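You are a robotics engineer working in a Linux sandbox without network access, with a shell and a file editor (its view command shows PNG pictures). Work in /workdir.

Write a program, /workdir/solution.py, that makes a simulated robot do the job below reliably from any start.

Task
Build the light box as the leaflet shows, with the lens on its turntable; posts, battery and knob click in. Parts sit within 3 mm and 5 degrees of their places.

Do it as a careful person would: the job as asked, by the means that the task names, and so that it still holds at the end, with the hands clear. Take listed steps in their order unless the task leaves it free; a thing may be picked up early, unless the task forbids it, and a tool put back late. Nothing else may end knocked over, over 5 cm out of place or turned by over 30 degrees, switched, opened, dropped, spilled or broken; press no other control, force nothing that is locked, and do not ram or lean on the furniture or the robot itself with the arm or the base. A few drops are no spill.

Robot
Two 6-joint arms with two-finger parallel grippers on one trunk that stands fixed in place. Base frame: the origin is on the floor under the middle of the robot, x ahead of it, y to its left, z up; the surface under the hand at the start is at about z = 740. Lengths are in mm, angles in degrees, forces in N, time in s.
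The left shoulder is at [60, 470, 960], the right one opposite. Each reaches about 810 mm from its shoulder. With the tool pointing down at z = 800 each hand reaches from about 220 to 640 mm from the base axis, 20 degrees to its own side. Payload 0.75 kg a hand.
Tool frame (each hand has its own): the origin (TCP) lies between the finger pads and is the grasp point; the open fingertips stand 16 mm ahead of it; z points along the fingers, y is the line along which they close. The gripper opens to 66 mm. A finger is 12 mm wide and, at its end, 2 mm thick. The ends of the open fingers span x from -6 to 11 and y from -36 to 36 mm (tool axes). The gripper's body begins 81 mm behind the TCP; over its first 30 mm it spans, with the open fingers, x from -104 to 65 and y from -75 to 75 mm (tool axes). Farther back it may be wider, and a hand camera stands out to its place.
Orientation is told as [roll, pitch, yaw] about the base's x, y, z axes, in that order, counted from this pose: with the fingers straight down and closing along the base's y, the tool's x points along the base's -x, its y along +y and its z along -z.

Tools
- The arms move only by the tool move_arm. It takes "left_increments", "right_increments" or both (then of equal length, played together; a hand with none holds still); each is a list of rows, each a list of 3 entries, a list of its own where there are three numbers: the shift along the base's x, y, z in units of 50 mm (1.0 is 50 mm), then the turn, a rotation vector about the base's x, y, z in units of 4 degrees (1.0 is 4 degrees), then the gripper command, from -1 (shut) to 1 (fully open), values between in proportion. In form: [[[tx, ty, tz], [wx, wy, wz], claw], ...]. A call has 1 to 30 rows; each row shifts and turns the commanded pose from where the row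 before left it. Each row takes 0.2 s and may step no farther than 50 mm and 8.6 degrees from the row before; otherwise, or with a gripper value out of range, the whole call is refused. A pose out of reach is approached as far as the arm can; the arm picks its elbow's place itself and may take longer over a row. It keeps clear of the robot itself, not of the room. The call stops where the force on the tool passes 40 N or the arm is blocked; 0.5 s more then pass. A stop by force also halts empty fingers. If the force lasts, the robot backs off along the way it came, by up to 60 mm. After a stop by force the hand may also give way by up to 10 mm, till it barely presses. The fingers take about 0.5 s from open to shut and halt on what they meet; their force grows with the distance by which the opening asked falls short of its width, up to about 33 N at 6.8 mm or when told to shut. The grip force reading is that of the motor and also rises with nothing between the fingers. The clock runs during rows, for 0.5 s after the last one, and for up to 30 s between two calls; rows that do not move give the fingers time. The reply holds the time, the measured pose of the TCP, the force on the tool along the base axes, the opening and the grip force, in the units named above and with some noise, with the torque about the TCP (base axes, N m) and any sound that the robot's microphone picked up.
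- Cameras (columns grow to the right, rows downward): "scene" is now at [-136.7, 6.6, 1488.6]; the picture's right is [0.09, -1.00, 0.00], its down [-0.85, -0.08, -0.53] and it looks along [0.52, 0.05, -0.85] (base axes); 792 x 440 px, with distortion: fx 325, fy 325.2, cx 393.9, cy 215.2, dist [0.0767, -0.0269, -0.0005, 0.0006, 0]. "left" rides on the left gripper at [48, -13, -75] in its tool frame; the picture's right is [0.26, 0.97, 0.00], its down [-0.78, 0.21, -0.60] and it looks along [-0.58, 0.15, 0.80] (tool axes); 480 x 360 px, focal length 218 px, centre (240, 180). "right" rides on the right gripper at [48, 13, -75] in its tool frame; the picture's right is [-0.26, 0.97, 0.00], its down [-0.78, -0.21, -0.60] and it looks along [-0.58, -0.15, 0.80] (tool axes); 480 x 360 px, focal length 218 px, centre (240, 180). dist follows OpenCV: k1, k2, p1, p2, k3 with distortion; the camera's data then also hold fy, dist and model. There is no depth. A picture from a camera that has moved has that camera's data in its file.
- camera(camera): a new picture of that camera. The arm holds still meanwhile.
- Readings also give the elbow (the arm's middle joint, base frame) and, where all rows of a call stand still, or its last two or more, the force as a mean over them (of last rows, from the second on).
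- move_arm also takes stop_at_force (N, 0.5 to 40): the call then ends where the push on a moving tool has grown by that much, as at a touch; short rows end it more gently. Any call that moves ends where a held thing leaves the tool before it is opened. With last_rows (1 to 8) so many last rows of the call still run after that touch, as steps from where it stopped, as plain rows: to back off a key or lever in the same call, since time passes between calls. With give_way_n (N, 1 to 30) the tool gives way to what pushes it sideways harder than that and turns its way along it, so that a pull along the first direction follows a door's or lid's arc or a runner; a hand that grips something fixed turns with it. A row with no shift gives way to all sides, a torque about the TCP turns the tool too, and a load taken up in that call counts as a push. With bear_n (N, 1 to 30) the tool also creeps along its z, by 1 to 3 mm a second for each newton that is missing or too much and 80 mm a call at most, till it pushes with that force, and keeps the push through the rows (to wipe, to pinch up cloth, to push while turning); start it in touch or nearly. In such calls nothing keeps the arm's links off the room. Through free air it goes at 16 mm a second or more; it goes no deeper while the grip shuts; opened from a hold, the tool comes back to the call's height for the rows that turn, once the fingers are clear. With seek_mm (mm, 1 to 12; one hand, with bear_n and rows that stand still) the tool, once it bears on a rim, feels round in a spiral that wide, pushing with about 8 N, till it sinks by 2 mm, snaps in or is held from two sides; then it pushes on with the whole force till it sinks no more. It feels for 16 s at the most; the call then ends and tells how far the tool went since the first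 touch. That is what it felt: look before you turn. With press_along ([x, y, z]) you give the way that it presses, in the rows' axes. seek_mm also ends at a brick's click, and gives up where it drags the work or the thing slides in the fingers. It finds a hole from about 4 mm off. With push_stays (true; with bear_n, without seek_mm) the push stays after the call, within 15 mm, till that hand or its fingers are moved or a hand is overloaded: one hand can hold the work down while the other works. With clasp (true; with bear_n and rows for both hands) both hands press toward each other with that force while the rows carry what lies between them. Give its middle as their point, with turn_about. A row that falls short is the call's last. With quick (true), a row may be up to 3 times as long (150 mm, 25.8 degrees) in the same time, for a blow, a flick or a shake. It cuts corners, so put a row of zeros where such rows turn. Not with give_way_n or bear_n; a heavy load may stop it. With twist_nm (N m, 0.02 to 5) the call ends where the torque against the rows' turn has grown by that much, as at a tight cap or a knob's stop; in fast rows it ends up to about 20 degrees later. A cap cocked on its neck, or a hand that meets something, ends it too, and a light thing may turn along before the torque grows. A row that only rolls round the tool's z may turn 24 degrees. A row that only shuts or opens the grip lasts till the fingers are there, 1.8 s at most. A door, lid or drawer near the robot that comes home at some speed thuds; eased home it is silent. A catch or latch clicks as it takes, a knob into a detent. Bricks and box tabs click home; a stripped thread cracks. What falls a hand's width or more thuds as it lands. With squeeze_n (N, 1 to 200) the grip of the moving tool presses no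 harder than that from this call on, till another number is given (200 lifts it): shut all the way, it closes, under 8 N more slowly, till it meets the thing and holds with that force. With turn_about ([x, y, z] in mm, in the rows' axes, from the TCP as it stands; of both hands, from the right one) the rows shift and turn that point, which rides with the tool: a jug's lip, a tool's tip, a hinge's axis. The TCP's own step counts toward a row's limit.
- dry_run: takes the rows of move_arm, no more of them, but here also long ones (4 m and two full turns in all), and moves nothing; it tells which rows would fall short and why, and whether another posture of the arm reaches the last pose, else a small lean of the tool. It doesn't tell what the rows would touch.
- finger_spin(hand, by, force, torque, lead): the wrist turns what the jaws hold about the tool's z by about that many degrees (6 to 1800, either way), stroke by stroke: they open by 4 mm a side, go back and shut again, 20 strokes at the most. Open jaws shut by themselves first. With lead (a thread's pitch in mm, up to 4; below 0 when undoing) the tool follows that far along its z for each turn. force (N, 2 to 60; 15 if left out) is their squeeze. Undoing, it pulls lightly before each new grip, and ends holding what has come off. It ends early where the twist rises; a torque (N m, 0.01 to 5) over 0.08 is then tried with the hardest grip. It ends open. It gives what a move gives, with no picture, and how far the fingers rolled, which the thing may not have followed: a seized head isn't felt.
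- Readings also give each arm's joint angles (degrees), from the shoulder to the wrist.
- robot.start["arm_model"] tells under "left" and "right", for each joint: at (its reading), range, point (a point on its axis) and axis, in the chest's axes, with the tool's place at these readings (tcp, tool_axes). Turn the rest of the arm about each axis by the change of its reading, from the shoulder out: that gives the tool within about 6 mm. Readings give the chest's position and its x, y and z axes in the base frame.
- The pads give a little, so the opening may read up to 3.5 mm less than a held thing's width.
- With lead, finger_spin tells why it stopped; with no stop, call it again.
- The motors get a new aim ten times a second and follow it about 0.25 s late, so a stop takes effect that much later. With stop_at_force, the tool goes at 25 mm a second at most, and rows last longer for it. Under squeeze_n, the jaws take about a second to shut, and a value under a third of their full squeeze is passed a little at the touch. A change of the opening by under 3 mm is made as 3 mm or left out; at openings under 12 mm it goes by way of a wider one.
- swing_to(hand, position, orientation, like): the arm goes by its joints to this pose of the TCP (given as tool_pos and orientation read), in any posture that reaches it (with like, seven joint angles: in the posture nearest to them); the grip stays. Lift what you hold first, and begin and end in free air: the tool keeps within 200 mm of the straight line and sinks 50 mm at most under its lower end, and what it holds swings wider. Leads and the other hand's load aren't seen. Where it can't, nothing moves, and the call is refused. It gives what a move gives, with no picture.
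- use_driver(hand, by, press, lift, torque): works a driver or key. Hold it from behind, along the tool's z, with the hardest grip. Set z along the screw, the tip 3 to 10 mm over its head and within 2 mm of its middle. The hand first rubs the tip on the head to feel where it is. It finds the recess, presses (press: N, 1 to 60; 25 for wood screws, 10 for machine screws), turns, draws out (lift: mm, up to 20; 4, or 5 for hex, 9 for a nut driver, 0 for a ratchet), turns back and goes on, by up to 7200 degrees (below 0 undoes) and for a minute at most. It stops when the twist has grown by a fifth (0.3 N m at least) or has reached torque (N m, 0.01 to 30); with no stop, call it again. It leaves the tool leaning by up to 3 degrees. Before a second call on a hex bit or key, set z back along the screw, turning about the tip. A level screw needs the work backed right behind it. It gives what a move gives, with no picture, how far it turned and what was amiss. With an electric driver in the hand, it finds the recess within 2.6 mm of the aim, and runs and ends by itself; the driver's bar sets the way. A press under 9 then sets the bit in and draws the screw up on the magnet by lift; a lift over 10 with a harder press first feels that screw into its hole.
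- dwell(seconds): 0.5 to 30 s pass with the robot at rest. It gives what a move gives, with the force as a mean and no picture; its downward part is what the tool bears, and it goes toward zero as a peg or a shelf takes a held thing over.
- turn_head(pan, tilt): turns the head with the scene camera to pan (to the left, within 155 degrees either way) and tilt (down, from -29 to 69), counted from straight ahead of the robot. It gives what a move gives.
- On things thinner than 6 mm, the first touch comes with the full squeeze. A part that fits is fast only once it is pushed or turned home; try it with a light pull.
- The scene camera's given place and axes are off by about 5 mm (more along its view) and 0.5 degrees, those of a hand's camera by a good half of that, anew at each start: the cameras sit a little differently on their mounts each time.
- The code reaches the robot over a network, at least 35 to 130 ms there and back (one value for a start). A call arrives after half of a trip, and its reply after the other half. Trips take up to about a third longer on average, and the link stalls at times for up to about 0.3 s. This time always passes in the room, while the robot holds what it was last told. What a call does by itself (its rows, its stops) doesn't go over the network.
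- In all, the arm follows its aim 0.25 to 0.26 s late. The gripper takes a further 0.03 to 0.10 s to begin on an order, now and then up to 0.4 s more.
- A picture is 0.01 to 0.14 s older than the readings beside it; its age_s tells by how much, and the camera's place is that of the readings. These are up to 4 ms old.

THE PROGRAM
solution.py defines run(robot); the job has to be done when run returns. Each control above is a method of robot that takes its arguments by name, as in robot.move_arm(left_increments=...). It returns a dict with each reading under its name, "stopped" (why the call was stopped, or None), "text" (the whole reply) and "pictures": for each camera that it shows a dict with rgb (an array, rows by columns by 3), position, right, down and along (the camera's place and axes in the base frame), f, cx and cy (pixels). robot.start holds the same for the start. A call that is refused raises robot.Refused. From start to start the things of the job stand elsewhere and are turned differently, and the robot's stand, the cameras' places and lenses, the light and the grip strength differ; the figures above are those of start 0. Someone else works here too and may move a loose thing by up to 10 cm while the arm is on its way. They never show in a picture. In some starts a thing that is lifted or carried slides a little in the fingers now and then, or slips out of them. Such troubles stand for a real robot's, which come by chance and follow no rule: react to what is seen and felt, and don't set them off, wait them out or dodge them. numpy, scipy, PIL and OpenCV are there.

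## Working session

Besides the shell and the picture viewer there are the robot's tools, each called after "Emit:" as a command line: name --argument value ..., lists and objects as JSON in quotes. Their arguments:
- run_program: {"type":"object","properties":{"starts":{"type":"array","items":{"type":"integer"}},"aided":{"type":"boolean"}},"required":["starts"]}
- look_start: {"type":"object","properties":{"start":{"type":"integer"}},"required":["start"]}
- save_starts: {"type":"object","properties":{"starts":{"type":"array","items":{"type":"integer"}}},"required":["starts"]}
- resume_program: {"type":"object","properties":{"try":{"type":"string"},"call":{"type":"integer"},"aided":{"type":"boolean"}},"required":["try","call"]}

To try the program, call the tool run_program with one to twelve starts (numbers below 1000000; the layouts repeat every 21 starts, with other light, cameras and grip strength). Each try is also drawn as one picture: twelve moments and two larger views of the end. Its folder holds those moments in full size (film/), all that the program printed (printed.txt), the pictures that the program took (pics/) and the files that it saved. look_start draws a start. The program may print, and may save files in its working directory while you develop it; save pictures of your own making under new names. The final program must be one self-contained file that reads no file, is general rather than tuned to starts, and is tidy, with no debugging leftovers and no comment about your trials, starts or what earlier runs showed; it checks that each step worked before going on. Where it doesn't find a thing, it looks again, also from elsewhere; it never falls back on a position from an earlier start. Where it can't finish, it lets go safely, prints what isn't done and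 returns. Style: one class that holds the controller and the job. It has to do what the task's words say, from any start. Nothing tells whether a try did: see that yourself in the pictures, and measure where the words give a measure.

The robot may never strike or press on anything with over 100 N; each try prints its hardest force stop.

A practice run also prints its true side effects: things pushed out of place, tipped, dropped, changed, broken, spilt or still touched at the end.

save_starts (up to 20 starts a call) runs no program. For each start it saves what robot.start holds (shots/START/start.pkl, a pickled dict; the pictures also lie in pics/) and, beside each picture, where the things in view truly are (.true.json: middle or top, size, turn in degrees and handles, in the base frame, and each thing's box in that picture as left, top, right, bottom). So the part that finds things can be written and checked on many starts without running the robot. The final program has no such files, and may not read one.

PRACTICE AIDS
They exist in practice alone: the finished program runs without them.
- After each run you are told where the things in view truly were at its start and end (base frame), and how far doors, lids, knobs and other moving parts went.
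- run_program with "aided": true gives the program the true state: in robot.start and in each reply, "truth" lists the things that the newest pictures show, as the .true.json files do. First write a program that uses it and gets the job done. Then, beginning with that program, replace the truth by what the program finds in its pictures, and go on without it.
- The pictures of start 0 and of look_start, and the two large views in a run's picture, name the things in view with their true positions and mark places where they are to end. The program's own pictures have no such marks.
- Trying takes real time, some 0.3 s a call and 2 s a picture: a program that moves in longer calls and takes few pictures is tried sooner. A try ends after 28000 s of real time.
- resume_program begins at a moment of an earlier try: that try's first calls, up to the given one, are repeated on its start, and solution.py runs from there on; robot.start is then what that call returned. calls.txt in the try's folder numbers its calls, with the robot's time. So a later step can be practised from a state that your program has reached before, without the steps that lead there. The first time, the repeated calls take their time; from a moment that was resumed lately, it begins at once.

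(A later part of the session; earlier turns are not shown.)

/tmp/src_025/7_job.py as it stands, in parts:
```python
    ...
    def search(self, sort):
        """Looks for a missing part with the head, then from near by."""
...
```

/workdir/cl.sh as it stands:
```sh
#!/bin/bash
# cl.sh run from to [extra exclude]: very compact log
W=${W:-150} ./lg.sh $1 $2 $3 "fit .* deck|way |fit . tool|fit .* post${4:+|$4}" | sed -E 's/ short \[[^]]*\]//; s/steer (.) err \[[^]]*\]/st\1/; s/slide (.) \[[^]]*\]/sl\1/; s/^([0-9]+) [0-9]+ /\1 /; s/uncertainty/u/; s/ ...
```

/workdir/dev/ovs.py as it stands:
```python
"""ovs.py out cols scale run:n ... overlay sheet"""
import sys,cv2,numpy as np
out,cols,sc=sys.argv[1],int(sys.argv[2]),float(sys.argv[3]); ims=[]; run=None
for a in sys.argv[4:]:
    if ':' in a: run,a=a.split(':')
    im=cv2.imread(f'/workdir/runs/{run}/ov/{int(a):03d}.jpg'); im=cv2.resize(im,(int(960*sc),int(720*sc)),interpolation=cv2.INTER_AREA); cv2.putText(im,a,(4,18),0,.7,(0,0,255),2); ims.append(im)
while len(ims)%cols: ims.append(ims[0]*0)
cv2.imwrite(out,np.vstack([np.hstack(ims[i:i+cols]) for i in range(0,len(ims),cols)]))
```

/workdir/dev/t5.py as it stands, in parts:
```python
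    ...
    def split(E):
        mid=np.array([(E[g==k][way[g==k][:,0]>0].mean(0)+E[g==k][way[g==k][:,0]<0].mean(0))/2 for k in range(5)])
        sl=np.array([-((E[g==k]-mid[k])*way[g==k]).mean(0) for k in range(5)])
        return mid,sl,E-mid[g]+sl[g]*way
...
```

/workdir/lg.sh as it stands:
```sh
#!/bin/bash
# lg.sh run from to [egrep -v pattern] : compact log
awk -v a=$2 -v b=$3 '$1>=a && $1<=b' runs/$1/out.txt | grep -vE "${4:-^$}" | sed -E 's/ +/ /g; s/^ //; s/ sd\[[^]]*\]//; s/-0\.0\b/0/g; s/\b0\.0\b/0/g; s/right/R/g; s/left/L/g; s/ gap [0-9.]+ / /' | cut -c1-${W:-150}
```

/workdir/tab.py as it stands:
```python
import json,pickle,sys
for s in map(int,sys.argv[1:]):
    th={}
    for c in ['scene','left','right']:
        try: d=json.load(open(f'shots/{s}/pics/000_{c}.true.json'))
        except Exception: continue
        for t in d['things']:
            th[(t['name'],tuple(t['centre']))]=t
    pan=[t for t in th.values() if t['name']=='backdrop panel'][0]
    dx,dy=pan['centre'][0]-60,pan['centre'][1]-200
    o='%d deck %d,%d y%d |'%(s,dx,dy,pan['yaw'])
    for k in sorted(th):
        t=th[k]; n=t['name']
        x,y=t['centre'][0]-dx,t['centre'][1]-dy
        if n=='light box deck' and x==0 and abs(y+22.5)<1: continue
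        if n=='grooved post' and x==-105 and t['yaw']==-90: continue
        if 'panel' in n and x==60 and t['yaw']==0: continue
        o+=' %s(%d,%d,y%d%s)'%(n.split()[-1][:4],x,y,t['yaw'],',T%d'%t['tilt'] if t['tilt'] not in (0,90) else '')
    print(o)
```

```bash
cd /workdir; cat > dev/pregrasp.py <<'E'
import re,glob,sys,collections
out=collections.defaultdict(list)
for f in sorted(glob.glob('/workdir/runs/02[345]_*/out.txt')):
    L=open(f).read().split('\n')
    for i,l in enumerate(L):
        if '> pick' in l:
            for m in L[i+1:i+14]:
                g=re.search(r'fit (left|right) +(\w+( bar)?) +n(\d+) met([\d.]+).*err\[([^\]]*)\]',m)
                if g and g[2]!='deck':
                    e=[float(x) for x in g[6].split()]
                    out[g[2]].append((float(g[5]),int(g[4]),round(max(abs(x) for x in e[:2]),1),f.split('/')[-2][4:]+':'+m.split()[0]));break
                if 'slide' in m: break
for k,v in out.items():
    v.sort(); print(k,len(v),'q',[v[int(len(v)*q)][0] for q in (.05,.1,.25,.5)]); print('   ',[x for x in v[:9]])
E
python3 dev/pregrasp.py
```

```text
turntable 35 q [0.74, 0.76, 0.82, 0.87]
    [(0.73, 70, 0.8, 'start126:24'), (0.74, 73, 0.9, 'start131:26'), (0.74, 73, 1.9, 'start88:26'), (0.76, 67, 0.6, 'start92:22'), (0.77, 71, 0.7, 'start114:24'), (0.77, 74, 1.1, 'start119:32'), (0.78, 74, 0.9, 'start112:26'), (0.81, 73, 1.3, 'start89:27'), (0.82, 71, 1.0, 'start144:23')]
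lens 53 q [0.55, 0.63, 0.66, 0.72]
    [(0.38, 144, 0.6, 'start125:95'), (0.41, 147, 0.4, 'start119:108'), (0.55, 145, 0.2, 'start118:134'), (0.56, 150, 0.3, 'start97:110'), (0.63, 145, 0.1, 'start121:103'), (0.63, 146, 1.6, 'start89:57'), (0.64, 140, 0.7, 'start144:55'), (0.64, 143, 0.8, 'start128:97'), (0.64, 146, 1.1, 'start88:72')]
post 193 q [0.61, 0.63, 0.7, 0.77]
    [(0.4, 27, 0.6, 'start88:404'), (0.53, 115, 0.8, 'start131:141'), (0.55, 128, 0.9, 'start114:562'), (0.56, 164, 1.1, 'start108:245'), (0.57, 40, 1.2, 'start88:410'), (0.57, 72, 2.7, 'start128:157'), (0.58, 103, 0.6, 'start118:324'), (0.6, 103, 1.5, 'start107:103'), (0.6, 110, 2.8, 'start112:490')]
knob 51 q [0.29, 0.5, 0.65, 0.76]
    [(0.22, 51, 0.1, 'start102:174'), (0.29, 51, 0.1, 'start102:182'), (0.29, 51, 0.1, 'start102:190'), (0.31, 51, 0.1, 'start102:206'), (0.37, 51, 0.1, 'start102:198'), (0.5, 46, 0.6, 'start122:87'), (0.56, 27, 2.9, 'start135:144'), (0.57, 49, 0.6, 'start92:134'), (0.61, 49, 1.2, 'start85:150')]
battery 68 q [0.74, 0.76, 0.86, 0.96]
    [(0.11, 55, 0.8, 'start92:169'), (0.23, 66, 5.2, 'start102:321'), (0.61, 84, 0.2, 'start88:280'), (0.74, 70, 0.7, 'start92:183'), (0.75, 63, 2.2, 'start85:198'), (0.75, 90, 1.3, 'start86:209'), (0.76, 90, 0.4, 'start128:371'), (0.76, 90, 1.5, 'start107:329'), (0.76, 104, 0.5, 'start142:294')]
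backdrop 57 q [0.4, 0.44, 0.65, 0.85]
    [(0.23, 51, 4.5, 'start97:558'), (0.36, 66, 2.9, 'start85:491'), (0.4, 68, 2.9, 'start85:495'), (0.42, 55, 5.8, 'start100:608'), (0.42, 69, 3.8, 'start97:537'), (0.44, 69, 2.9, 'start85:499'), (0.45, 69, 4.2, 'start85:480'), (0.52, 77, 3.1, 'start99:548'), (0.55, 45, 12.8, 'start97:543')]
diffuser 101 q [0.71, 0.77, 0.88, 0.93]
    [(0.17, 76, 12.0, 'start89:463'), (0.19, 64, 15.2, 'start88:532'), (0.49, 69, 4.1, 'start107:552'), (0.59, 57, 3.9, 'start107:657'), (0.71, 77, 4.0, 'start85:799'), (0.71, 104, 9.7, 'start89:917'), (0.72, 72, 4.7, 'start85:1032'), (0.76, 75, 2.8, 'start85:915'), (0.76, 83, 7.1, 'start91:777')]
rail 67 q [0.72, 0.81, 0.88, 0.96]
    [(0.41, 56, 53.7, 'start122:489'), (0.46, 48, 44.7, 'start122:494'), (0.47, 53, 52.6, 'start134:637'), (0.72, 72, 6.3, 'start118:804'), (0.75, 73, 2.8, 'start111:513'), (0.77, 65, 2.4, 'start111:546'), (0.81, 104, 1.3, 'start99:1019'), (0.83, 70, 1.3, 'start145:601'), (0.83, 115, 35.2, 'start89:984')]
light bar 54 q [0.8, 0.81, 0.88, 0.94]
    [(0.75, 79, 0.9, 'start142:827'), (0.79, 56, 0.6, 'start107:810'), (0.8, 61, 2.3, 'start111:589'), (0.81, 54, 0.5, 'start135:1172'), (0.81, 55, 2.9, 'start119:710'), (0.81, 79, 3.2, 'start119:679'), (0.85, 53, 1.5, 'start135:1144'), (0.85, 55, 2.1, 'start124:605'), (0.86, 55, 3.4, 'start145:698')]
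```

```bash
cd /workdir; grep -h '=====' runs/025_start135/out.txt | cut -c1-36 | tr -s ' ' | tr '\n' ';'; echo; ./cl.sh 025_start135 195 330 "st. F|gap|u [0-9]" | cut -c1-140 | head -90
```

```text
 20 59 ===== 0 turntable deck [; 48 101 ===== 1 lens deck [488.0; 91 161 ===== 2 knob deck [457.6; 193 364 ===== 3 battery deck [45; 246 486 ===== 3 battery deck [45; 322 670 ===== 3 battery deck [45; 433 918 ===== 3 battery deck [45; 518 1130 ===== 3 battery deck [45; 578 1272 ===== 3 battery deck [45; 648 1423 ===== 3 battery deck [45; 738 1631 ===== 4 post deck [457.9; 770 1692 ===== 5 post deck [457.9; 801 1759 ===== 6 post deck [458.0; 827 1805 ===== 7 post deck [457.5; 853 1849 ===== 8 backdrop deck [4; 958 1991 ===== 9 diffuser deck [4;1021 2101 ===== 10 diffuser deck [;1064 2169 ===== 11 rail deck [452.;1106 2235 ===== 12 rail deck [452.;1135 2274 ===== 13 light bar deck ;1170 2329 ===== 14 light bar deck ;
196 detect battery 0.97 [76.0 160.0 -9.0] yaw0
196 battery turn [-0 -90 -0] top yaw -180 [178.0]
196 fL battery n65 met0.99 [-5.6 -1.3 -0.6 -0.6 1.0 -0.2] err[1.3 -0.7 0.9] t90
196 > rake battery
196 > pick cost1.1 pad[-0 -0 132] way[-0.00 -0.79 -0.61]
202 stL F [1 -1 2] 
203 stL F [1 1 2] 
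206 > push L battery at [77 155 -1] stick [24 172] [114 132]
211 fR battery n70 met1.00 [-0.3 -0.9 0.6 0.1 -0.1 -0.1] err[1.0 -0.8 1.3] t90
215 expected [160 125 10]
215 > examine battery
217 detect battery 0.00 
217 detect battery 0.94 [87.7 149.3 -9.0] yaw30
217 battery turn [-0 -90 -0] top yaw -150 [-178.0]
217 fR battery n60 met0.94 [-10.8 -2.2 2.1 -0.3 12.8 -0.4] err[0.8 -1.9 2.0] t90
217 > push L battery at [88 146 17] stick [29 159] [96 144]
221 fR battery n46 met0.98 [0 0.7 0.2 0.1 -0.1 -0.1] err[0.8 -1.7 1.3] t90
225 expected [142 132 8]
225 > examine battery
227 detect battery 0.47 [121.0 139.0 -9.0] yaw74
227 detect battery 0.92 [85.0 149.5 -9.0] yaw22
227 battery turn [0 -90 0] top yaw -158 [-173.0]
227 fR battery n53 met0.81 [-9.4 11.6 -1.1 1.2 5.5 -19.2] err[0.5 -1.3 2.8] t90
227 > push L battery at [88 145 17] stick [29 159] [96 143]
231 fR battery n65 met1.00 [-0.3 0 -0.3 -0.6 0.1 -0.4] err[0.8 -1.4 2.6] t90
235 expected [142 131 8]
235 > examine battery
237 detect battery 0.54 [119.3 147.3 -9.0] yaw163
237 battery turn [0 90 -0] top yaw 164 [-173.0]
237 fR battery n62 met0.23 REJECT [-2.7 -1.3 22.5 -7.0 2.7 -0.6] err[31.6 -4.7 14.2] t90
239 detect battery 0.46 [117.8 145.8 -9.0] yaw104
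239 detect battery 0.97 [96.8 148.8 -9.0] yaw126
239 battery turn [0 0 0] top yaw -144 [-173.0]
239 fR battery n64 met0.98 BOLD(0.28) [-10.6 22.6 13.7 26.4 20.0 5.0] err[1.6 -3.0 1.9] t90
239 > push L battery at [89 144 16] stick [38 132] [87 119]
243 fR battery n62 met0.97 [1.0 0 0.3 0 -0.3 -0.2] err[1.0 -2.0 1.6] t90
245 ## TROUBLE the L arm can't go straight there
245 > recover
246 ===== 3 battery deck [457.6 -64.5 768.3 -0.1 0 1.8]
246 > put_back
246 > insert L
250 u 7.71
252 u 1.95
255 u 1.11
261 stL F [1 -0 1] feet[-67.7 347.8 2.7]
262 stL F [-2 -0 2] feet[-65.1 347.8 0.8]
263 stL F [-3 -0 4] feet[-65.1 348.5 -6.3]
264 stL F [-3 0 2] feet[-65.0 349.0 -11.7]
265 stL F [-3 -1 2] feet[-64.5 349.0 -18.4]
266 stL F [-3 -0 8] feet[-64.5 348.9 -20.5]
271 > examine battery
274 detect battery 0.97 [94.7 150.2 -9.0] yaw111
274 battery turn [0 0 0] top yaw -161 [-167.0]
274 fR battery n67 met0.88 [-4.4 16.5 10.1 11.0 2.9 19.5] err[-1.5 -2.7 2.7] t90
274 > rake battery
274 > pick cost1.4 pad[-0 0 132] way[0.79 0.00 -0.61]
279 stL F [-1 4 1] 
280 stL F [-3 4 1] 
283 > push L battery at [86 145 18] stick [27 157] [94 143]
288 fR battery n47 met0.98 [-0.6 0.8 -1.7 -0.3 0.4 0.2] err[0.1 -2.7 1.8] t90
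292 expected [142 132 9]
292 > examine battery
294 detect battery 0.44 [120.8 139.1 -9.0] yaw74
294 detect battery 0.94 [87.8 149.6 -9.0] yaw96
294 battery turn [0 0 0] top yaw -174 [-180.0]
294 fR battery n59 met0.83 [1.5 -2.4 0.6 -0.6 -10.3 -0.5] err[0.6 -0.7 1.9] t90
294 > push L battery at [88 146 17] stick [28 162] [98 135]
299 fR battery n46 met1.00 [0 0.9 0 0.4 -0.1 -0.1] err[0.7 -0.5 1.2] t90
303 expected [144 133 16]
303 > examine battery
305 detect battery 0.49 [120.1 140.6 -9.0] yaw156
305 detect battery 0.93 [87.1 145.1 -9.0] yaw111
305 battery turn [0 0 0] top yaw -160 [-173.0]
305 fR battery n57 met0.79 [-3.7 6.2 -0.2 -5.7 4.0 -14.9] err[0.6 -0.9 2.6] t90
305 > push L battery at [88 145 17] stick [29 159] [96 144]
310 fR battery n62 met0.95 [-0.1 0.6 -0.5 -1.1 0 -0.5] err[0.9 -0.6 1.4] t90
314 expected [142 131 8]
314 > examine battery
316 detect battery 0.62 [119.8 144.8 -9.0] yaw163
316 battery turn [-0 90 0] top yaw 164 [-173.0]
316 fR battery n56 met1.00 BOLD(0.21) [7.7 16.4 35.5 2.0 -33.4 22.7] err[0.6 -1.6 1.7] t90
316 > push L battery at [88 145 17] stick [32 150] [97 144]
320 fR battery n45 met0.96 [0 0.6 -0.3 -0.1 0.1 0.1] err[0.8 -1.2 1.0] t90
322 ## TROUBLE the L arm can't go straight there
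322 > recover
322 ===== 3 battery deck [457.3 -64.5 768.6 -0.1 0 1.8]
322 > put_back
322 > change_grip L
322 > hand_over L cost2.2 pad[0 0 85] way[-0.87 0.00 -0.50]
```

```bash
cd /workdir; python3 dev/ovs.py /tmp/a.png 3 0.45 025_start135:196 211 217 221 227 231; ./cl.sh 025_start135 206 236 "st. F|gap|u [0-9]|detect|turn" | cut -c1-140 | grep "sl"; python3 tab.py 9; python3 tab.py 135 2>/dev/null | head -0
```

```text
9 deck 490,-65 y0 | knob(179,256,y117) batt(77,155,y178) bar(-4,-415,y-33) bar(60,-310,y0) lens(-105,-285,y0) rail(60,-255,y-90) rail(60,-205,y-90) turn(-177,-143,y-89,T14)
```

```bash
cd /workdir; cat src/5_planning.py
```

```text
    # ------------------------------------------------------------ planning

    def room(self, *but, more=()):
        bodies = [body for body in self.parts + [self.deck, self.board] if not any(body is other for other in but)]
        placed = [(self.world(body), body.solids) for body in bodies]
        return arrange(placed + [(self.board.T @ LEAFLET[0], LEAFLET[1]), (frame(), SURROUNDINGS), *more])

    def solve(self, arm, T, *longest):
        return joints_for(arm.side, T @ inv(arm.flange.T @ arm.tool.T), *longest)

    def tool_at(self, arm, q):
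        return links(arm.side, q)[-1] @ arm.flange.T @ arm.tool.T

    def hand_at(self, arm, T, gap):
        return put(T, arm.hand[:, :3] + (np.asarray(gap)[..., None] / 2 * arm.hand[:, 4])[..., None] * Y)

    def balls(self, arm, q, gap):
        """Centres and radii of the balls that fill hand and arm."""
        _, shoulder, elbow, _, wrist, flange = links(arm.side, q)
        shoulder, elbow, wrist = (T[..., None, :3, 3] for T in (shoulder, elbow, wrist))
        fore = wrist + (elbow - wrist) * np.linspace(0.15, 1, 6)[:, None]
        upper = elbow + (shoulder - elbow) * np.array([[0.2], [0.4]])
        hand = self.hand_at(arm, flange @ arm.flange.T @ arm.tool.T, gap)
        return np.concatenate([hand, fore, upper], -2), np.r_[arm.hand[:, 3], [42] * 5, [52] * 3]

    def clearance(self, arm, q, gap, room, load=None, others=None):
        """The least gap between an arm, with a load, and the room or other balls."""
        centres, radii = self.balls(arm, q, gap)
        if load is not None:
            carried = put(self.tool_at(arm, q) @ load.T, load.kind.balls[:, :3])
            centres, radii = np.concatenate([centres, carried], -2), np.r_[radii, load.kind.balls[:, 3]]
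        gaps = (distance(centres, room) - radii).min(-1)
        return gaps if others is None else np.minimum(gaps, apart(centres, radii, others[:, :3], others[:, 3]) - 10)

    def route(self, arm, goal, margin):
        """Joint postures that lead to a goal clear of everything, or None."""
        room, others = self.room(arm.load), self.blockers(arm)
        ends = np.array([self.posture(arm), goal])
        spare = self.clearance(arm, ends, arm.gap, room, arm.load, others) - 1.5

        def excess(q):
            needed = np.minimum(margin, (spare + 0.1 * norm((q[:, None] - ends) * LEVERS)).min(1))
            return self.clearance(arm, q, arm.gap, room, arm.load, others) - needed

        def linked(a, b):
            between = np.linspace(a, b, 3 + int(norm((b - a) * LEVERS) / 12))
            return (excess(between[2::5]) >= 0).all() and (excess(between) >= 0).all()

        if spare[1] < -4:
            return None
        if linked(*ends):
            return ends
        vias = self.detours(arm, ends)
        vias = np.vstack([ends, vias[excess(vias) > 0][:260]])
        lengths = norm((vias[:, None] - vias) * LEVERS)
        tight = 25 / (np.clip(excess(vias), 0, 80) + 8)
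        weights, tested = lengths * (1 + lengths / 500) * (1 + tight + tight[:, None]) + 30, set()
        for _ in range(200):
            onward = dijkstra(weights, indices=1, return_predecessors=True)[1]
            if onward[0] < 0:
                return None
            path = [0]
            while path[-1] != 1:
                path.append(onward[path[-1]])
            blocked = [(a, b) for a, b in zip(path, path[1:]) if (a, b) not in tested and not linked(vias[a], vias[b])]
            tested.update(zip(path, path[1:]))
            for a, b in blocked:
                weights[a, b] = weights[b, a] = 0
            if not blocked:
                kept = [0]
                while kept[-1] < len(path) - 1:
                    kept.append(next(k for k in range(len(path) - 1, kept[-1], -1)
                                     if k == kept[-1] + 1 or linked(vias[path[kept[-1]]], vias[path[k]])))
                return vias[path][kept]
        return None

    def detours(self, arm, ends):
        """Postures worth passing between two others: drawn back and up from either, or raised from the way between."""
        count = 200
        scale = self.random.uniform(0.05, 1, (count, 1))**1.5
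        up, back = 260 * scale.T * self.random.uniform(0, 1, (2, count))**2
        tools = shift(z=up) @ self.tool_at(arm, ends)[np.arange(count) % 2] @ shift(z=-back)
        drawn = self.solve(arm, tools @ twist(self.random.normal(size=(count, 6)) * scale * [25, 25, 25, 12, 12, 12]))
        between = ends[0] + np.clip(self.random.uniform(-0.2, 1.2, (count, 1)), 0, 1) * (ends[1] - ends[0])
        raised = between + 1.3 * scale * (self.random.normal(size=(count, 6)) * [12, 14, 14, 16, 16, 12] + [0, -20, 0, 0, 0, 0])
        vias = self.random.permutation(np.vstack([drawn, raised]))
        return vias[np.isfinite(strain(arm, vias))]

    def reach_cost(self, arm, tools, rise, leeway=0):
        """Strain of gripping or letting go at tool frames, with the way in along the fingers and the way up."""
        q = self.solve(arm, np.stack([tools, tools @ shift(z=-STAND_OFF), shift(z=rise) @ tools]))
        return np.where(np.abs(q - q[0]).max((0, -1)) < 50, strain(arm, q, leeway).max(0), np.inf)

    def crowding(self, arm, tools, widths, rise, room, leeway=0):
        """Cost of how near the same moves come to other things."""
        stops = [(tools @ shift(z=-back), opening(widths)) for back in (0, 12, 28, STAND_OFF)]
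        stops += [(shift(z=up) @ tools, widths) for up in (0, rise / 4, rise / 2, rise)]
        gaps, alive = np.full(len(tools), 30.0), np.arange(len(tools))
        for T, gap in stops:
            gaps[alive] = np.minimum(gaps[alive], leeway + self.clearance(arm, self.solve(arm, T[alive]), gap[alive], room))
            alive = np.flatnonzero(gaps > 0)
        return np.where(gaps > 0, 5 / (np.abs(gaps) + 1.5), np.inf)

    def access(self, arm, sort, T, grips, widths, rise, room, leeway=0):
        """For each grip on a part at T, the least cost among the part's like turns and the tool frame for it."""
        tools = each(T @ sort.turns, grips).reshape(len(sort.turns), len(grips), 4, 4)
        costs = self.reach_cost(arm, tools, rise, leeway)
        costs += norm(self.solve(arm, tools)[..., 3::2]) / 150
        open_ = np.isfinite(costs)
        costs[open_] += self.crowding(arm, tools[open_], np.broadcast_to(widths, costs.shape)[open_], rise, room, leeway)
        return costs.min(0), tools[costs.argmin(0), np.arange(len(grips))]

    def final_grips(self, part, place):
        """For each arm, the cost of building the part in with each grip."""
        sort, room = part.kind, self.room(part)
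        return [sort.costs + np.min([self.access(arm, sort, shift(z=drop) @ self.deck.T @ place, sort.grips, sort.widths,
                                                 sort.entry + HOVER - drop, room)[0] + drop / 6 for drop in sort.drops], 0)
                for arm in self.arms]

    def plan_set_down(self, arm, part, grip, width, finals):
        """Where to put a part down so that a hand can take it with a final grip, or else with any."""
        sort, room = part.kind, self.room(part)
        spots = put(inv(self.board.T) @ self.deck.T, grid([-72, -36, 0, 36, 72], [-72, -36, 0, 36, 72], [0]))[:, :2]
        spots = np.vstack([spots, grid([-115, -70], [-220, -270, -320])])
        lying = each(spin(Z, np.arange(0, 360, 15)), np.array([
            shift(z=-put(rest, skin(sort.solids))[:, 2].min()) @ shift(*-put(rest, [sort.middle])[0, :2]) @ rest
            for rest in sort.rests]))
        poses = self.board.T @ each(frame(np.c_[spots, self.ground(spots)]), lying)
        above = distance(put(shift(z=40) @ poses, sort.balls[:, :3]), room)
        beside = distance(put(shift(z=14) @ poses, sort.balls[:, :3]), room)
        costs = self.reach_cost(arm, poses @ grip, 30)
        open_ = np.flatnonzero(np.isfinite(costs) & ((np.minimum(above, beside) - sort.balls[:, 3]).min(1) > 9))
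        costs = costs[open_] + self.crowding(arm, poses[open_] @ grip, np.full(len(open_), width), 30, room, 3)
        keep = np.argsort(costs + self.random.uniform(0, 1, len(costs)))[:min(3600 // len(sort.turns), np.isfinite(costs).sum())]
        poses, costs = poses[open_][keep], costs[keep]
        plans = [Record(cost=cost + 25, pose=pose, taker=None) for cost, pose in zip(costs[:1], poses)]
        from_above = (sort.rests[0] @ sort.grips)[:, 2, 2] < -0.25
        for taker, final in zip(self.arms, np.where(from_above, finals, np.inf)):
            good = np.argsort(final)[:min(24, np.isfinite(final).sum())]
            grips = each(sort.turns[::1 + len(sort.turns) // 13], sort.grips[good])
            if len(grips) and len(poses):
                which = np.resize(good, len(grips))
                tools = each(poses, grips)
                totals = (costs[:, None] + final[which]).ravel() + self.reach_cost(taker, tools, sort.rise)
                widths = np.resize(sort.widths[which], len(tools))
                best, cost = cheapest(totals, lambda k: self.crowding(taker, tools[k], widths[k], sort.rise, room))
                if best is not None:
                    plans.append(Record(cost=cost, pose=poses[best // len(grips)], taker=None))
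        return best_of(plans)

    def plan_hand_over(self, arm, part, grip, width, finals):
        """How to hold a part out so that the other hand can take it with a final grip."""
        sort, taker, room = part.kind, self.other(arm), self.room(part)
        final = finals[taker is self.arms[1]]
        good = np.argsort(final)[:min(60, np.isfinite(final).sum())]
        grips = each(sort.turns[::1 + len(sort.turns) // 13], sort.grips[good])
        which, radii = np.resize(good, len(grips)), arm.hand[:, 3]
        gaps = np.full(len(grips), 30.0)
        for leaving, coming in ((0, 0), (25, 0), (0, 25)):
            giving = self.hand_at(arm, grip @ shift(z=-leaving), opening(width))
            taking = self.hand_at(taker, grips @ shift(z=-coming), opening(sort.widths[which]))
            gaps = np.minimum(gaps, apart(taking, radii, giving, radii))
        grips, which, gaps = grips[gaps > 4], which[gaps > 4], gaps[gaps > 4]
        if not len(grips):
            return None
        turns = pointing(*grid(np.arange(-120, 121, 20), np.arange(0, 106, 15), [-90, -45, 0, 45, 90, 180]).T)
        poses = turns @ inv(frame(axes=grip[:3, :3])) @ frame(-sort.middle)
        poses = each(frame(grid([330, 410], [-140, -70, 0, 70, 140], [1030, 1080])), poses)
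        costs = self.reach_cost(arm, poses @ grip, 0) + 1.5 * (1 - poses[:, 2, 2]) + (poses[:, 2, 3] - 900) / 150
        keep = np.argsort(costs + self.random.uniform(0, 1.5, len(costs)))[:min(400, np.isfinite(costs).sum())]
        poses, tools = poses[keep], each(poses[keep], grips)
        totals = (costs[keep, None] + final[which] + 15 / gaps).ravel() + self.reach_cost(taker, tools, 0)
        load = Record(T=inv(grip), kind=sort)

        def crowded(k):
            giving, taking = self.solve(arm, poses[k // len(grips)] @ grip), self.solve(taker, tools[k] @ shift(z=-20))
            gap = np.minimum(self.clearance(arm, giving, WIDEST, room, load), self.clearance(taker, taking, WIDEST, room))
            (a, a_radii), (b, b_radii) = self.balls(arm, giving, width), self.balls(taker, taking, width)
            return np.where((gap > 25) & (apart(a[:, -12:], a_radii[-12:], b, b_radii) > 20)
                            & (apart(a, a_radii, b[:, -12:], b_radii[-12:]) > 20), 0, np.inf)

        best, cost = cheapest(totals, crowded)
        if best is None:
            return None
        return Record(cost=cost, pose=poses[best // len(grips)], taker=taker, grip=grips[best % len(grips)],
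                      width=sort.widths[which[best % len(grips)]])

    def plan_change(self, arm, part, grip, width, finals):
        """The best way from a grip to a final one."""
        plans = [self.plan_set_down(arm, part, grip, width, finals)] if part.kind.set_down else []
        if not any(plan and plan.cost < 25 for plan in plans):
            plans.append(self.plan_hand_over(arm, part, grip, width, finals))
        return best_of(plans)

    def plan_pick(self, part, finals, direct_only=False):
        """The arm and grip with which to take up a resting part."""
        sort, room, T = part.kind, self.room(part), self.world(part)
        costs, tools = (np.concatenate(column) for column in zip(*[
            self.access(arm, sort, T, sort.grips, sort.widths, sort.rise, room, min(self.setbacks / 2, 2)) for arm in self.arms]))

        def pick(k, cost, direct=False):
            return Record(cost=cost, part=part, arm=self.arms[k // len(sort.grips)], grip=inv(T) @ tools[k],
                          width=sort.widths[k % len(sort.grips)], direct=direct)

        costs += self.random.uniform(0, self.setbacks, len(costs))
        direct = costs + np.concatenate(finals)
        plans = [pick(direct.argmin(), direct.min(), True)] if np.isfinite(direct.min()) else []
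        if direct.min() > 9 and not direct_only:
            costs = costs + np.tile(sort.costs, 2)
            for k in np.argsort(costs + self.random.uniform(0, 2, len(costs)))[:min(30, np.isfinite(costs).sum())]:
                plan = pick(k, costs[k] + 3)
                change = self.plan_change(plan.arm, part, plan.grip, plan.width, finals)
                if change:
                    plan.cost += change.cost
                    plans.append(plan)
                if sum(plan.cost < 25 for plan in plans) > 3 or len(plans) > 7:
                    break
        return best_of(plans)

    def plan_fetch(self, parts, finals):
        plan = best_of(self.plan_pick(part, finals, direct_only=True) for part in parts)
        return plan if plan and plan.cost < 9 else best_of([plan] + [self.plan_pick(part, finals) for part in parts[:2]])

    def footing(self, part):
        """The level frame on the board under a lying part, y along its width, and the part's sizes from there."""
        x, y, _ = put(part.T, [part.kind.middle])[0]
        foot = shift(x, y, BOARD_TOP) @ spin(Z, 90 + np.arctan2(part.T[1, 0], part.T[0, 0]) / RAD)
        return foot, np.abs(put(inv(foot) @ part.T, skin(part.solids[:1]))).max(0)

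    def room_at_rest(self, part):
        """What will stand round a part once the hands have put back their loads."""
        loads = [arm.load for arm in self.arms if arm.load]
        return self.room(part, *loads, more=[(self.board.T @ load.origin, load.solids) for load in loads])

    def remoteness(self, part, foot):
        """A function that tells how far, round the things on the board, and turned, footings of a part lie from one."""
        corner, cell = np.array([-100, -420]), 5
        cells = grid(np.arange(70), np.arange(170)).reshape(70, 170, 2) * cell + corner
        taken = distance(put(self.board.T, np.dstack([cells, np.full((70, 170), BOARD_TOP + 10)])), self.room(part)) < 0
        gaps = cell * (cv2.distanceTransform(np.uint8(~taken), cv2.DIST_L2, 5) - 0.5)
        toll = np.interp(gaps - self.footing(part)[1][:2].min(), [-30, 0, 25], [80, 12, 0])
        ways = 10 * np.maximum(norm(cells - foot[:2, 3]), cell) - 9 * cell
        steps = cell * norm(grid(np.arange(-2, 3), np.arange(-2, 3))).reshape(5, 5)
        for _ in range(80):
            ways = np.minimum(ways, grey_erosion(ways, structure=-steps) + toll)

        def remoteness(feet):
            turn = np.arccos(np.clip(np.abs(feet[..., :3, 0] @ foot[:3, 0]), 0, 1)) / RAD
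            way = sample(ways.T.astype(np.float32) - 1e4, (feet[..., :2, 3] - corner) / cell) + 1e4
            return np.hypot(way, turn * (part.solids[0, 6] == 0))

        return remoteness

    def plan_harbour(self, part, least):
        """The nearest footing, at least so far off, on and round which a hand can take a part."""
        (foot, size), rise, room = self.footing(part), part.kind.rise, self.room_at_rest(part)
        choices = grid(np.arange(20, 171, 15), np.arange(-300, 361, 15), np.arange(-90, 90, 15))
        feet = shift(*choices[:, :2].T, BOARD_TOP) @ spin(Z, choices[:, 2])
        feet = feet[distance(put(self.board.T @ feet, contour(size, part.solids[0, 6], 15)), room).min(1) > 12]
        tools = self.board.T @ each(feet, shift(z=0.65 * size[2]) @ pointing(0, [22.5, 37.5, 45, 52.5]) @ frame(-PAD))
        remoteness = self.remoteness(part, foot)(feet)
        remoteness[remoteness < least] = np.inf
        near, plans = frame(grid([-5, 5], [-5, 5], [0])), []

        def surcharge(k):
            around = each(near, tools[k])
            costs = self.reach_cost(arm, around, rise) + self.crowding(arm, around, np.full(len(around), 2 * size[1]), rise, room)
            return costs.reshape(len(near), -1).max(0)

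        for arm in self.arms:
            costs = np.repeat(remoteness, 4) / 25 + np.where(self.reach_cost(arm, tools, rise, -1) < 9, 0, np.inf)
            best, cost = cheapest(costs, surcharge, 64, 80)
            plans += [] if best is None else [Record(cost=cost, foot=feet[best // 4])]
        return best_of(plans)

    def strokes(self, part):
        """Straight strokes of a stick at a lying part: for each step the stick's frame, the part's footing,
        and a penalty for what the part has brushed against so far."""
        (foot, size), is_round = self.footing(part), part.solids[0, 6]
        half, rounding, asides = ((0, 0), size[0] + 6, [0]) if is_round else (size[:2], 11.5, np.arange(-36, 37, 6))
        azimuth, aside = grid(np.arange(0, 360, 7.5), asides).T
        lines = spin(Z, azimuth) @ shift(y=aside)
        ahead = put(lines, grid(np.arange(-90, 1), [0], [0]))[..., :2]
        backs = 91 - (norm(np.maximum(np.abs(ahead) - half, 0)) < rounding + 9).argmax(1)
        rods = (lines @ shift(-backs))[backs < 91, None] @ shift(np.arange(0, 100, 3))
        feet = foot @ pushed(half, rounding, rods[..., 0, 3] + 1j * rods[..., 1, 3])
        gaps = distance(put(self.board.T @ feet, contour(size, is_round, 6)), self.room_at_rest(part)).min(-1)
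        gaps = np.minimum(gaps, (BOARD_SOLIDS[0, 3:5] - np.abs(feet[..., :2, 3] - BOARD_SOLIDS[0, :2])).min(-1) - 14)
        brushes, jams = (np.maximum(np.minimum(gaps[:, :1], margin) - np.minimum.accumulate(gaps, 1), 0)
                         for margin in (11 if is_round else 5, 1))
        penalty = brushes**(3 if is_round else 2) / 3 + 4 * jams**2
        return self.board.T @ foot @ rods @ shift(z=STICK_HEIGHT), feet, penalty

    def plan_stick(self, arm, starts, ends, costs, room):
        """The one of some strokes that an arm can best make with a post."""
        stick = arm.load or Record(T=inv(POST.grips[STICK_GRIPS][0]), kind=POST)
        poses = np.array([shift(z=STICK_LIFT) @ starts, starts, (starts + ends) / 2, ends, shift(z=STICK_LIFT) @ ends])
        q = self.solve(arm, poses @ inv(stick.T))

        def crowded(k):
            gap = self.clearance(arm, q[:, k], 20, room, stick).min(0)
            return np.where(gap > 1, 5 / np.abs(gap), np.inf)

        best, cost = cheapest(costs + strain(arm, q).max(0), crowded, 96, 60)
        return None if best is None else Record(cost=cost, which=best)

    def plan_push(self, arm, part):
        """The stroke that brings a lying part nearest to where a hand can take it. A round part is pushed
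        with a flat side of the post."""
        (sticks, feet, brushes), foot = self.strokes(part), self.footing(part)[0]
        turns = POST.turns if part.solids[0, 6] else spin(Z, np.arange(0, 360, 22.5))
        for least in (14, 50, 100):
            harbour = self.plan_harbour(part, least)
            if harbour is None:
                break
            remoteness = self.remoteness(part, harbour.foot)
            gains = remoteness(foot) - remoteness(feet) - brushes
            best = (gains - 0.25 * np.arange(gains.shape[1])).argmax(1)
            lines, stops = np.tile(np.arange(len(best)), 2), np.r_[best, (best + 3) // 2]
            starts, ends = each(sticks[lines, 0], turns), each(sticks[lines, stops + 1], turns)
            costs = np.repeat(np.where(gains > 5, -gains / 5, np.inf)[lines, stops], len(turns))
            if plan := self.plan_stick(arm, starts, ends, costs, self.room(part, arm.load)):
                plan.start, plan.end = inv(self.world(part)) @ [starts[plan.which], ends[plan.which]]
                plan.outcome = inv(part.T) @ feet[lines, stops][plan.which // len(turns)] @ inv(foot) @ part.T
                return plan
        return None

    def plan_rake(self, arm, part):
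        """How to get a post into a hand as a stick, if that hand can push a part nearer with it."""
        finals = [np.where(STICK_GRIPS & (other is arm), 0, np.inf) for other in self.arms]
        stroke = self.plan_push(arm, part)
        fetch = stroke and self.plan_fetch(self.loose(POST), finals)
        return fetch and Record(cost=stroke.cost + 2 * fetch.cost, arm=arm, fetch=fetch, finals=finals)

    def plan_stroke(self, tools, costs, width, way, room, arms=None):
        """The arm and the one of some tool frames with which to start along a way."""
        plans = []
        for arm in arms or self.arms:
            totals = costs + self.reach_cost(arm, tools, 20) + self.reach_cost(arm, frame(way) @ tools, 20)
            totals += norm(self.solve(arm, tools)[..., 3::2]) / 150
            best, cost = cheapest(totals, lambda k: self.crowding(arm, tools[k], np.full(len(k), width), 20, room))
            plans += [] if best is None else [Record(cost=cost, arm=arm, tool=tools[best])]
        return best_of(plans)

    def plan_touch(self, point, gap, way, wish):
        """How to bring the fingertips to a point and on along a way, the fingers pointing about as wished."""
        choices = grid(np.arange(-90, 91, 15), np.arange(0, 46, 7.5), [-90, -45, 0, 45, 90])
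        tools = frame(point) @ pointing(*choices.T) @ frame(-TIP)
        plan = self.plan_stroke(tools, 10 * norm(tools[:, :3, 2] - wish)**2, gap, way, self.room())
        if plan is None:
            raise RuntimeError("no hand can push there")
        return plan

    def viewpoint(self, arm, points, others=None, unlike=(), nearest=130, slope=45, margin=20):
        """A posture from which an arm's camera sees points well, if possible from another side than before."""
        middle = points.mean(0)
        ray = camera_mount(arm.side)[:3, :3] @ unit([0, -0.2, 1])
        aimed = frame(axes=Rotation.align_vectors([Z], [ray])[0].as_matrix())
        choices = grid(np.array([1, 1.3, 1.7, 2.3, 3.1]) * nearest, np.arange(-150, 151, 15), [15, 30, 45, 60, 72],
                       [-90, -60, -30, 0, 30, 60, 90, 180])
        looks = pointing(*choices[:, 1:].T)
        tools = frame(middle) @ looks @ shift(z=-choices[:, 0]) @ aimed @ frame(-arm.camera.T[:3, 3])
        q = self.solve(arm, tools)
        costs = 0.3 * strain(arm, q) + 3 * np.log(choices[:, 0]) + 1.7 * (choices[:, 2] / slope - 1)**2
        costs += norm((q - self.posture(arm)) * LEVERS) / 900
        for direction in unlike[-3:]:
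            costs += 3 * np.maximum(looks[:, :3, 2] @ direction, 0)**8
        room, others = self.room(), self.blockers(arm) if others is None else others
        view = Record(arm=Record(gap=WIDEST), camera=arm.camera, dist=None, focal=218, centre=(240, 180),
                      free=np.pad(np.ones((330, 450), np.float32), 15))
        self.mask_fingers(view)

        def unseen(k):
            clear = self.clearance(arm, q[k], WIDEST, room, None, others) > margin
            eyes, shares = tools[k[clear]] @ arm.camera.T, np.zeros(len(k))
            shown = sample(view.free, project(view, put(inv(eyes), points))) > 0.99
            shares[clear] = (shown & ~hidden(eyes[:, None, :3, 3], points, room, others)).mean(1)
            return np.where(shares > 0, -4 * np.log(shares + 0.01), np.inf)

        best, cost = cheapest(costs, unseen, 128, 40)
        return None if best is None else Record(arm=arm, q=q[best], cost=cost, along=unit(middle - put(tools[best], [arm.camera.T[:3, 3]])[0]))
```

View /tmp/a.png

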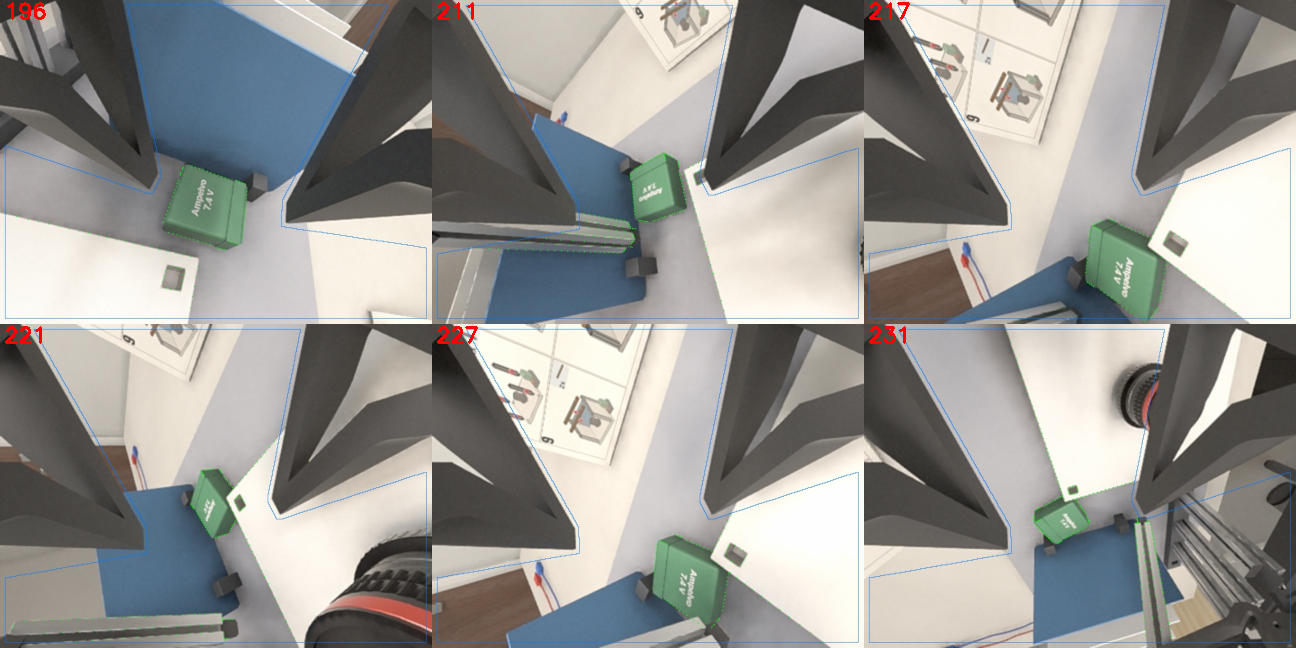

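```bash
cd /workdir; W=140 ./lg.sh 025_start135 206 236 | grep -E "slide|push"; ls runs | grep -E "start(9|30|51|72|93|114|135)$"; for r in $(ls -d runs/*_start{72,114}); do echo $r; grep -h "push .* battery\|expected\|=====.*[34] " $r/out.txt | cut -c1-90 | head -14; done
```

```text
206 397 > push L battery at [77 155 -1] stick [24 172] [114 132]
212 411 slide L [507.5 117.0 929.6] short [1.7 0.6 -1.2] F [-0 0 2] feet[56.5 170.8 6.2]
213 412 slide L [507.5 117.0 909.6] short [1.5 -0.4 0.2] F [-1 0 1] feet[57.4 171.9 -15.2]
214 416 slide L [598.6 78.3 909.5] short [14.0 16.0 2.8] F [-12 3 -0] feet[126.7 111.9 -17.8]
215 417 slide L [594.0 80.2 943.5] short [-3.1 -3.5 -0.7] F [3 -1 -4] feet[147.7 135.9 19.6]
217 420 > push L battery at [88 146 17] stick [29 159] [96 144]
222 435 slide L [505.7 95.7 930.7] short [0 -0.5 2.3] F [-0 -0 1] feet[62.7 160.8 1.6]
223 436 slide L [505.7 95.7 910.7] short [0 0.5 1.0] F [-0 -0 2] feet[63.3 160.0 -17.1]
224 439 slide L [573.0 80.6 910.6] short [3.4 4.2 0.8] F [-7 5 2] feet[127.0 138.2 -17.0]
225 440 slide L [568.1 81.7 944.6] short [0 0.3 0.2] F [6 -6 -3] feet[125.7 142.1 17.6]
227 443 > push L battery at [88 145 17] stick [29 159] [96 143]
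232 456 slide L [502.9 94.0 929.4] short [-1.3 2.6 -1.4] F [-2 5 2] feet[65.3 157.1 5.3]
233 457 slide L [502.9 94.0 909.4] short [0.3 0.9 1.5] F [-2 5 2] feet[63.3 158.9 -17.7]
234 460 slide L [570.1 78.4 909.8] short [3.6 3.0 1.3] F [-6 5 3] feet[126.0 139.6 -17.1]
235 461 slide L [565.2 79.6 943.8] short [-0.3 -1.0 1.7] F [4 -6 -5] feet[124.8 144.5 16.5]
014_start9
017_start72
024_start114
025_start135
runs/017_start72
 166   286     expected [168 343 -90]
 272   477  ===== 3 battery deck [464.2 -74.1 768.4 -0.2 0.1 3.2]
 285   510   > push left battery at [77 156 -1] stick [24 173] [114 133]
 294   532     expected [160 126 9]
 298   540   > push left battery at [94 144 28] stick [65 184] [132 112]
 307   562     expected [148 73 10]
 311   572   > push left battery at [95 141 27] stick [67 182] [123 101]
 319   592     expected [148 70 32]
 326   612   > push left battery at [95 143 27] stick [67 183] [133 110]
 333   639  ===== 3 battery deck [464.8 -74.4 768.4 -0.1 0.0 3.0]
 367   709   > push left battery at [95 143 27] stick [67 184] [123 103]
 378   742     expected [148 71 32]
 383   759   > push left battery at [91 142 27] stick [63 183] [119 101]
 393   784     expected [148 71 33]
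runs/024_start114
  19    58  ===== 0 turntable deck [489.3 -61.9 767.4 0.0 -0.0 0.5]
  97   172  ===== 2 knob deck [454.4 -64.6 767.5 -0.0 0.0 2.1]
 118   218     expected [168 343 90]
 247   491  ===== 3 battery deck [454.5 -64.8 768.0 -0.1 0.0 2.1]
 260   524   > push left battery at [77 155 -1] stick [24 171] [115 132]
 269   545     expected [160 125 10]
 271   547   > push left battery at [88 147 16] stick [38 182] [124 133]
 280   576     expected [141 97 13]
 282   582   > push left battery at [88 146 15] stick [35 181] [127 143]
 290   606  ===== 3 battery deck [454.4 -63.9 768.0 -0.1 0.0 2.0]
 325   686   > push left battery at [87 146 17] stick [44 184] [124 127]
 334   712     expected [143 90 11]
 336   716   > push left battery at [87 145 16] stick [45 184] [124 125]
 344   733     expected [141 89 10]
```

```bash
cd /workdir; for f in runs/0{1[4-9],2*}_*/out.txt; do grep -n "held thing left\|has slipped out" $f | grep -v "TROUBLE the .* arm was" | while IFS=: read n rest; do echo "$(echo $f | cut -d/ -f2) $(echo $rest | cut -c1-60) <= $(head -$n $f | grep -E '=====|> (pick|insert|hand_over|set_down|push|draw)' | tail -2 | sed -E 's/ +/ /g' | cut -c1-34 | tr '\n' '|')"; done; done; grep -h "draw_deck" runs/025_*/out.txt | wc -l; ./cl.sh 025_start142 440 462 "st. F" | cut -c1-130
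```

```text
023_start104 166 292 !! stopped in row 4 (right hand): the held thing lef <=  164 288 > insert right| 165 290 ===== 4 post deck [454.1 |
023_start104 Trouble: the right arm was stopped: stopped in row 4 (right  <=  164 288 > insert right| 165 290 ===== 4 post deck [454.1 |
023_start104 341 598 !! stopped in row 6 (right hand): the held thing lef <=  334 587 ===== 8 backdrop deck [45| 334 587 > pick cost2.4 pad[-12 -0|
023_start104 Trouble: the right arm was stopped: stopped in row 6 (right  <=  334 587 ===== 8 backdrop deck [45| 334 587 > pick cost2.4 pad[-12 -0|
023_start97 445 793 !! stopped in row 9 (left hand): the held thing left <=  436 778 > pick cost1.4 pad[-0 -0 | 444 790 > insert left|
023_start97 Trouble: the left arm was stopped: stopped in row 9 (left ha <=  436 778 > pick cost1.4 pad[-0 -0 | 444 790 > insert left|
024_start121 628 1138 !! stopped in row 8 (right hand): the held thing le <=  619 1121 > pick cost2.7 pad[0 0 1| 627 1134 > insert right|
024_start121 Trouble: the right arm was stopped: stopped in row 8 (right  <=  619 1121 > pick cost2.7 pad[0 0 1| 627 1134 > insert right|
025_start126 342 643 !! stopped in row 9 (left hand): the held thing left <=  334 630 ===== 8 backdrop deck [43| 334 630 > pick cost6.3 pad[-12 -0|
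025_start128 217 428 !! stopped in row 6 (right hand): the held thing lef <=  185 354 > insert left| 208 401 > pick cost0.8 pad[0 0 13|
025_start128 217 428 ## TROUBLE the post has slipped out <=  185 354 > insert left| 208 401 > pick cost0.8 pad[0 0 13|
025_start128 Trouble: the post has slipped out. <=  185 354 > insert left| 208 401 > pick cost0.8 pad[0 0 13|
025_start128 318 660 ## TROUBLE the post has slipped out <=  305 629 ===== 3 battery deck [464| 308 635 > pick cost0.7 pad[0 -0 1|
025_start128 Trouble: the post has slipped out. <=  305 629 ===== 3 battery deck [464| 308 635 > pick cost0.7 pad[0 -0 1|
025_start130 436 800 !! stopped in row 5 (left hand): the held thing left <=  434 796 ===== 8 backdrop deck [45| 434 796 > pick cost3.8 pad[-24 -0|
025_start130 Trouble: the left arm was stopped: stopped in row 5 (left ha <=  434 796 ===== 8 backdrop deck [45| 434 796 > pick cost3.8 pad[-24 -0|
025_start134 62 129 !! stopped in row 5 (right hand): the held thing left <=  52 113 > pick cost0.4 pad[-0 0 36| 61 126 > insert right|
025_start134 Trouble: the right arm was stopped: stopped in row 5 (right  <=  52 113 > pick cost0.4 pad[-0 0 36| 61 126 > insert right|
025_start142 446 781 !! stopped in row 3 (left hand): the held thing left <=  444 778 ===== 8 backdrop deck [46| 444 778 > pick cost6.7 pad[-12 -0|
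025_start142 Trouble: the left arm was stopped: stopped in row 3 (left ha <=  444 778 ===== 8 backdrop deck [46| 444 778 > pick cost6.7 pad[-12 -0|
025_start142 507 892 !! stopped in row 6 (left hand): the held thing left <=  499 876 ===== 9 diffuser deck [46| 499 876 > pick cost6.9 pad[-24 0 |
21
440 bear 14 feet[-93.9 95.2 -17.6] F [-1 4 20] gap 19.4
441 !! snap
441 bear 22 feet[-94.7 95.3 -18.5] F [-5 6 26] gap 19.4
443 gap L 36.0 -> 36.3
444 slL F [-6 6 -2] 
444 ===== 8 backdrop deck [469.2 -8.9 771.7 0.1 -0.1 6.7]
444 > pick cost6.7 pad[-12 -0 125] way[0.87 -0.00 -0.50]
445 gap L 19.0 -> 19.0
446 !! stopped in row 3 (L hand): the held thing L the tool; the commanded pose is now the measured one 
446 ## TROUBLE the L arm was stopped: stopped in row 3 (L hand): the held thing L the tool; the commanded pose is now the measured
446 > recover
446 ===== 8 backdrop deck [469.2 -8.9 771.7 0.1 -0.1 6.7]
446 > pick cost7.4 pad[-12 -0 125] way[0.87 -0.00 -0.50]
449 fL backdrop n92 met0.92 [0.3 -0.1 -0.4 0.1 -0.3 0.1] err[-0.8 0.1 0.4] t0
450 slL F [-5 3 1] 
451 stL F [-4 3 2] 
452 stL F [-3 2 2] 
453 gap L 0 -> 1.9
454 slL F [1 -0 -4] feet[69.4 186.0 130.8 242.7 170.6 130.6]
455 fL backdrop n37 met0.95 [-0.4 0 -0.4 0.1 0.2 -0.1] err[-1.8 -0.8 -0.7] t0
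455 > insert L drop18
458 fL backdrop n38 met0.95 [1.2 0 -0.2 0 -0.5 0.1] err[-3.7 0.4 -1.8] t0
458 u 4.54
461 fR backdrop n79 met0.90 [-3.4 0.7 0 0 -0.2 0] err[-1.9 3.9 -0.8] t0
461 u 1.62
```

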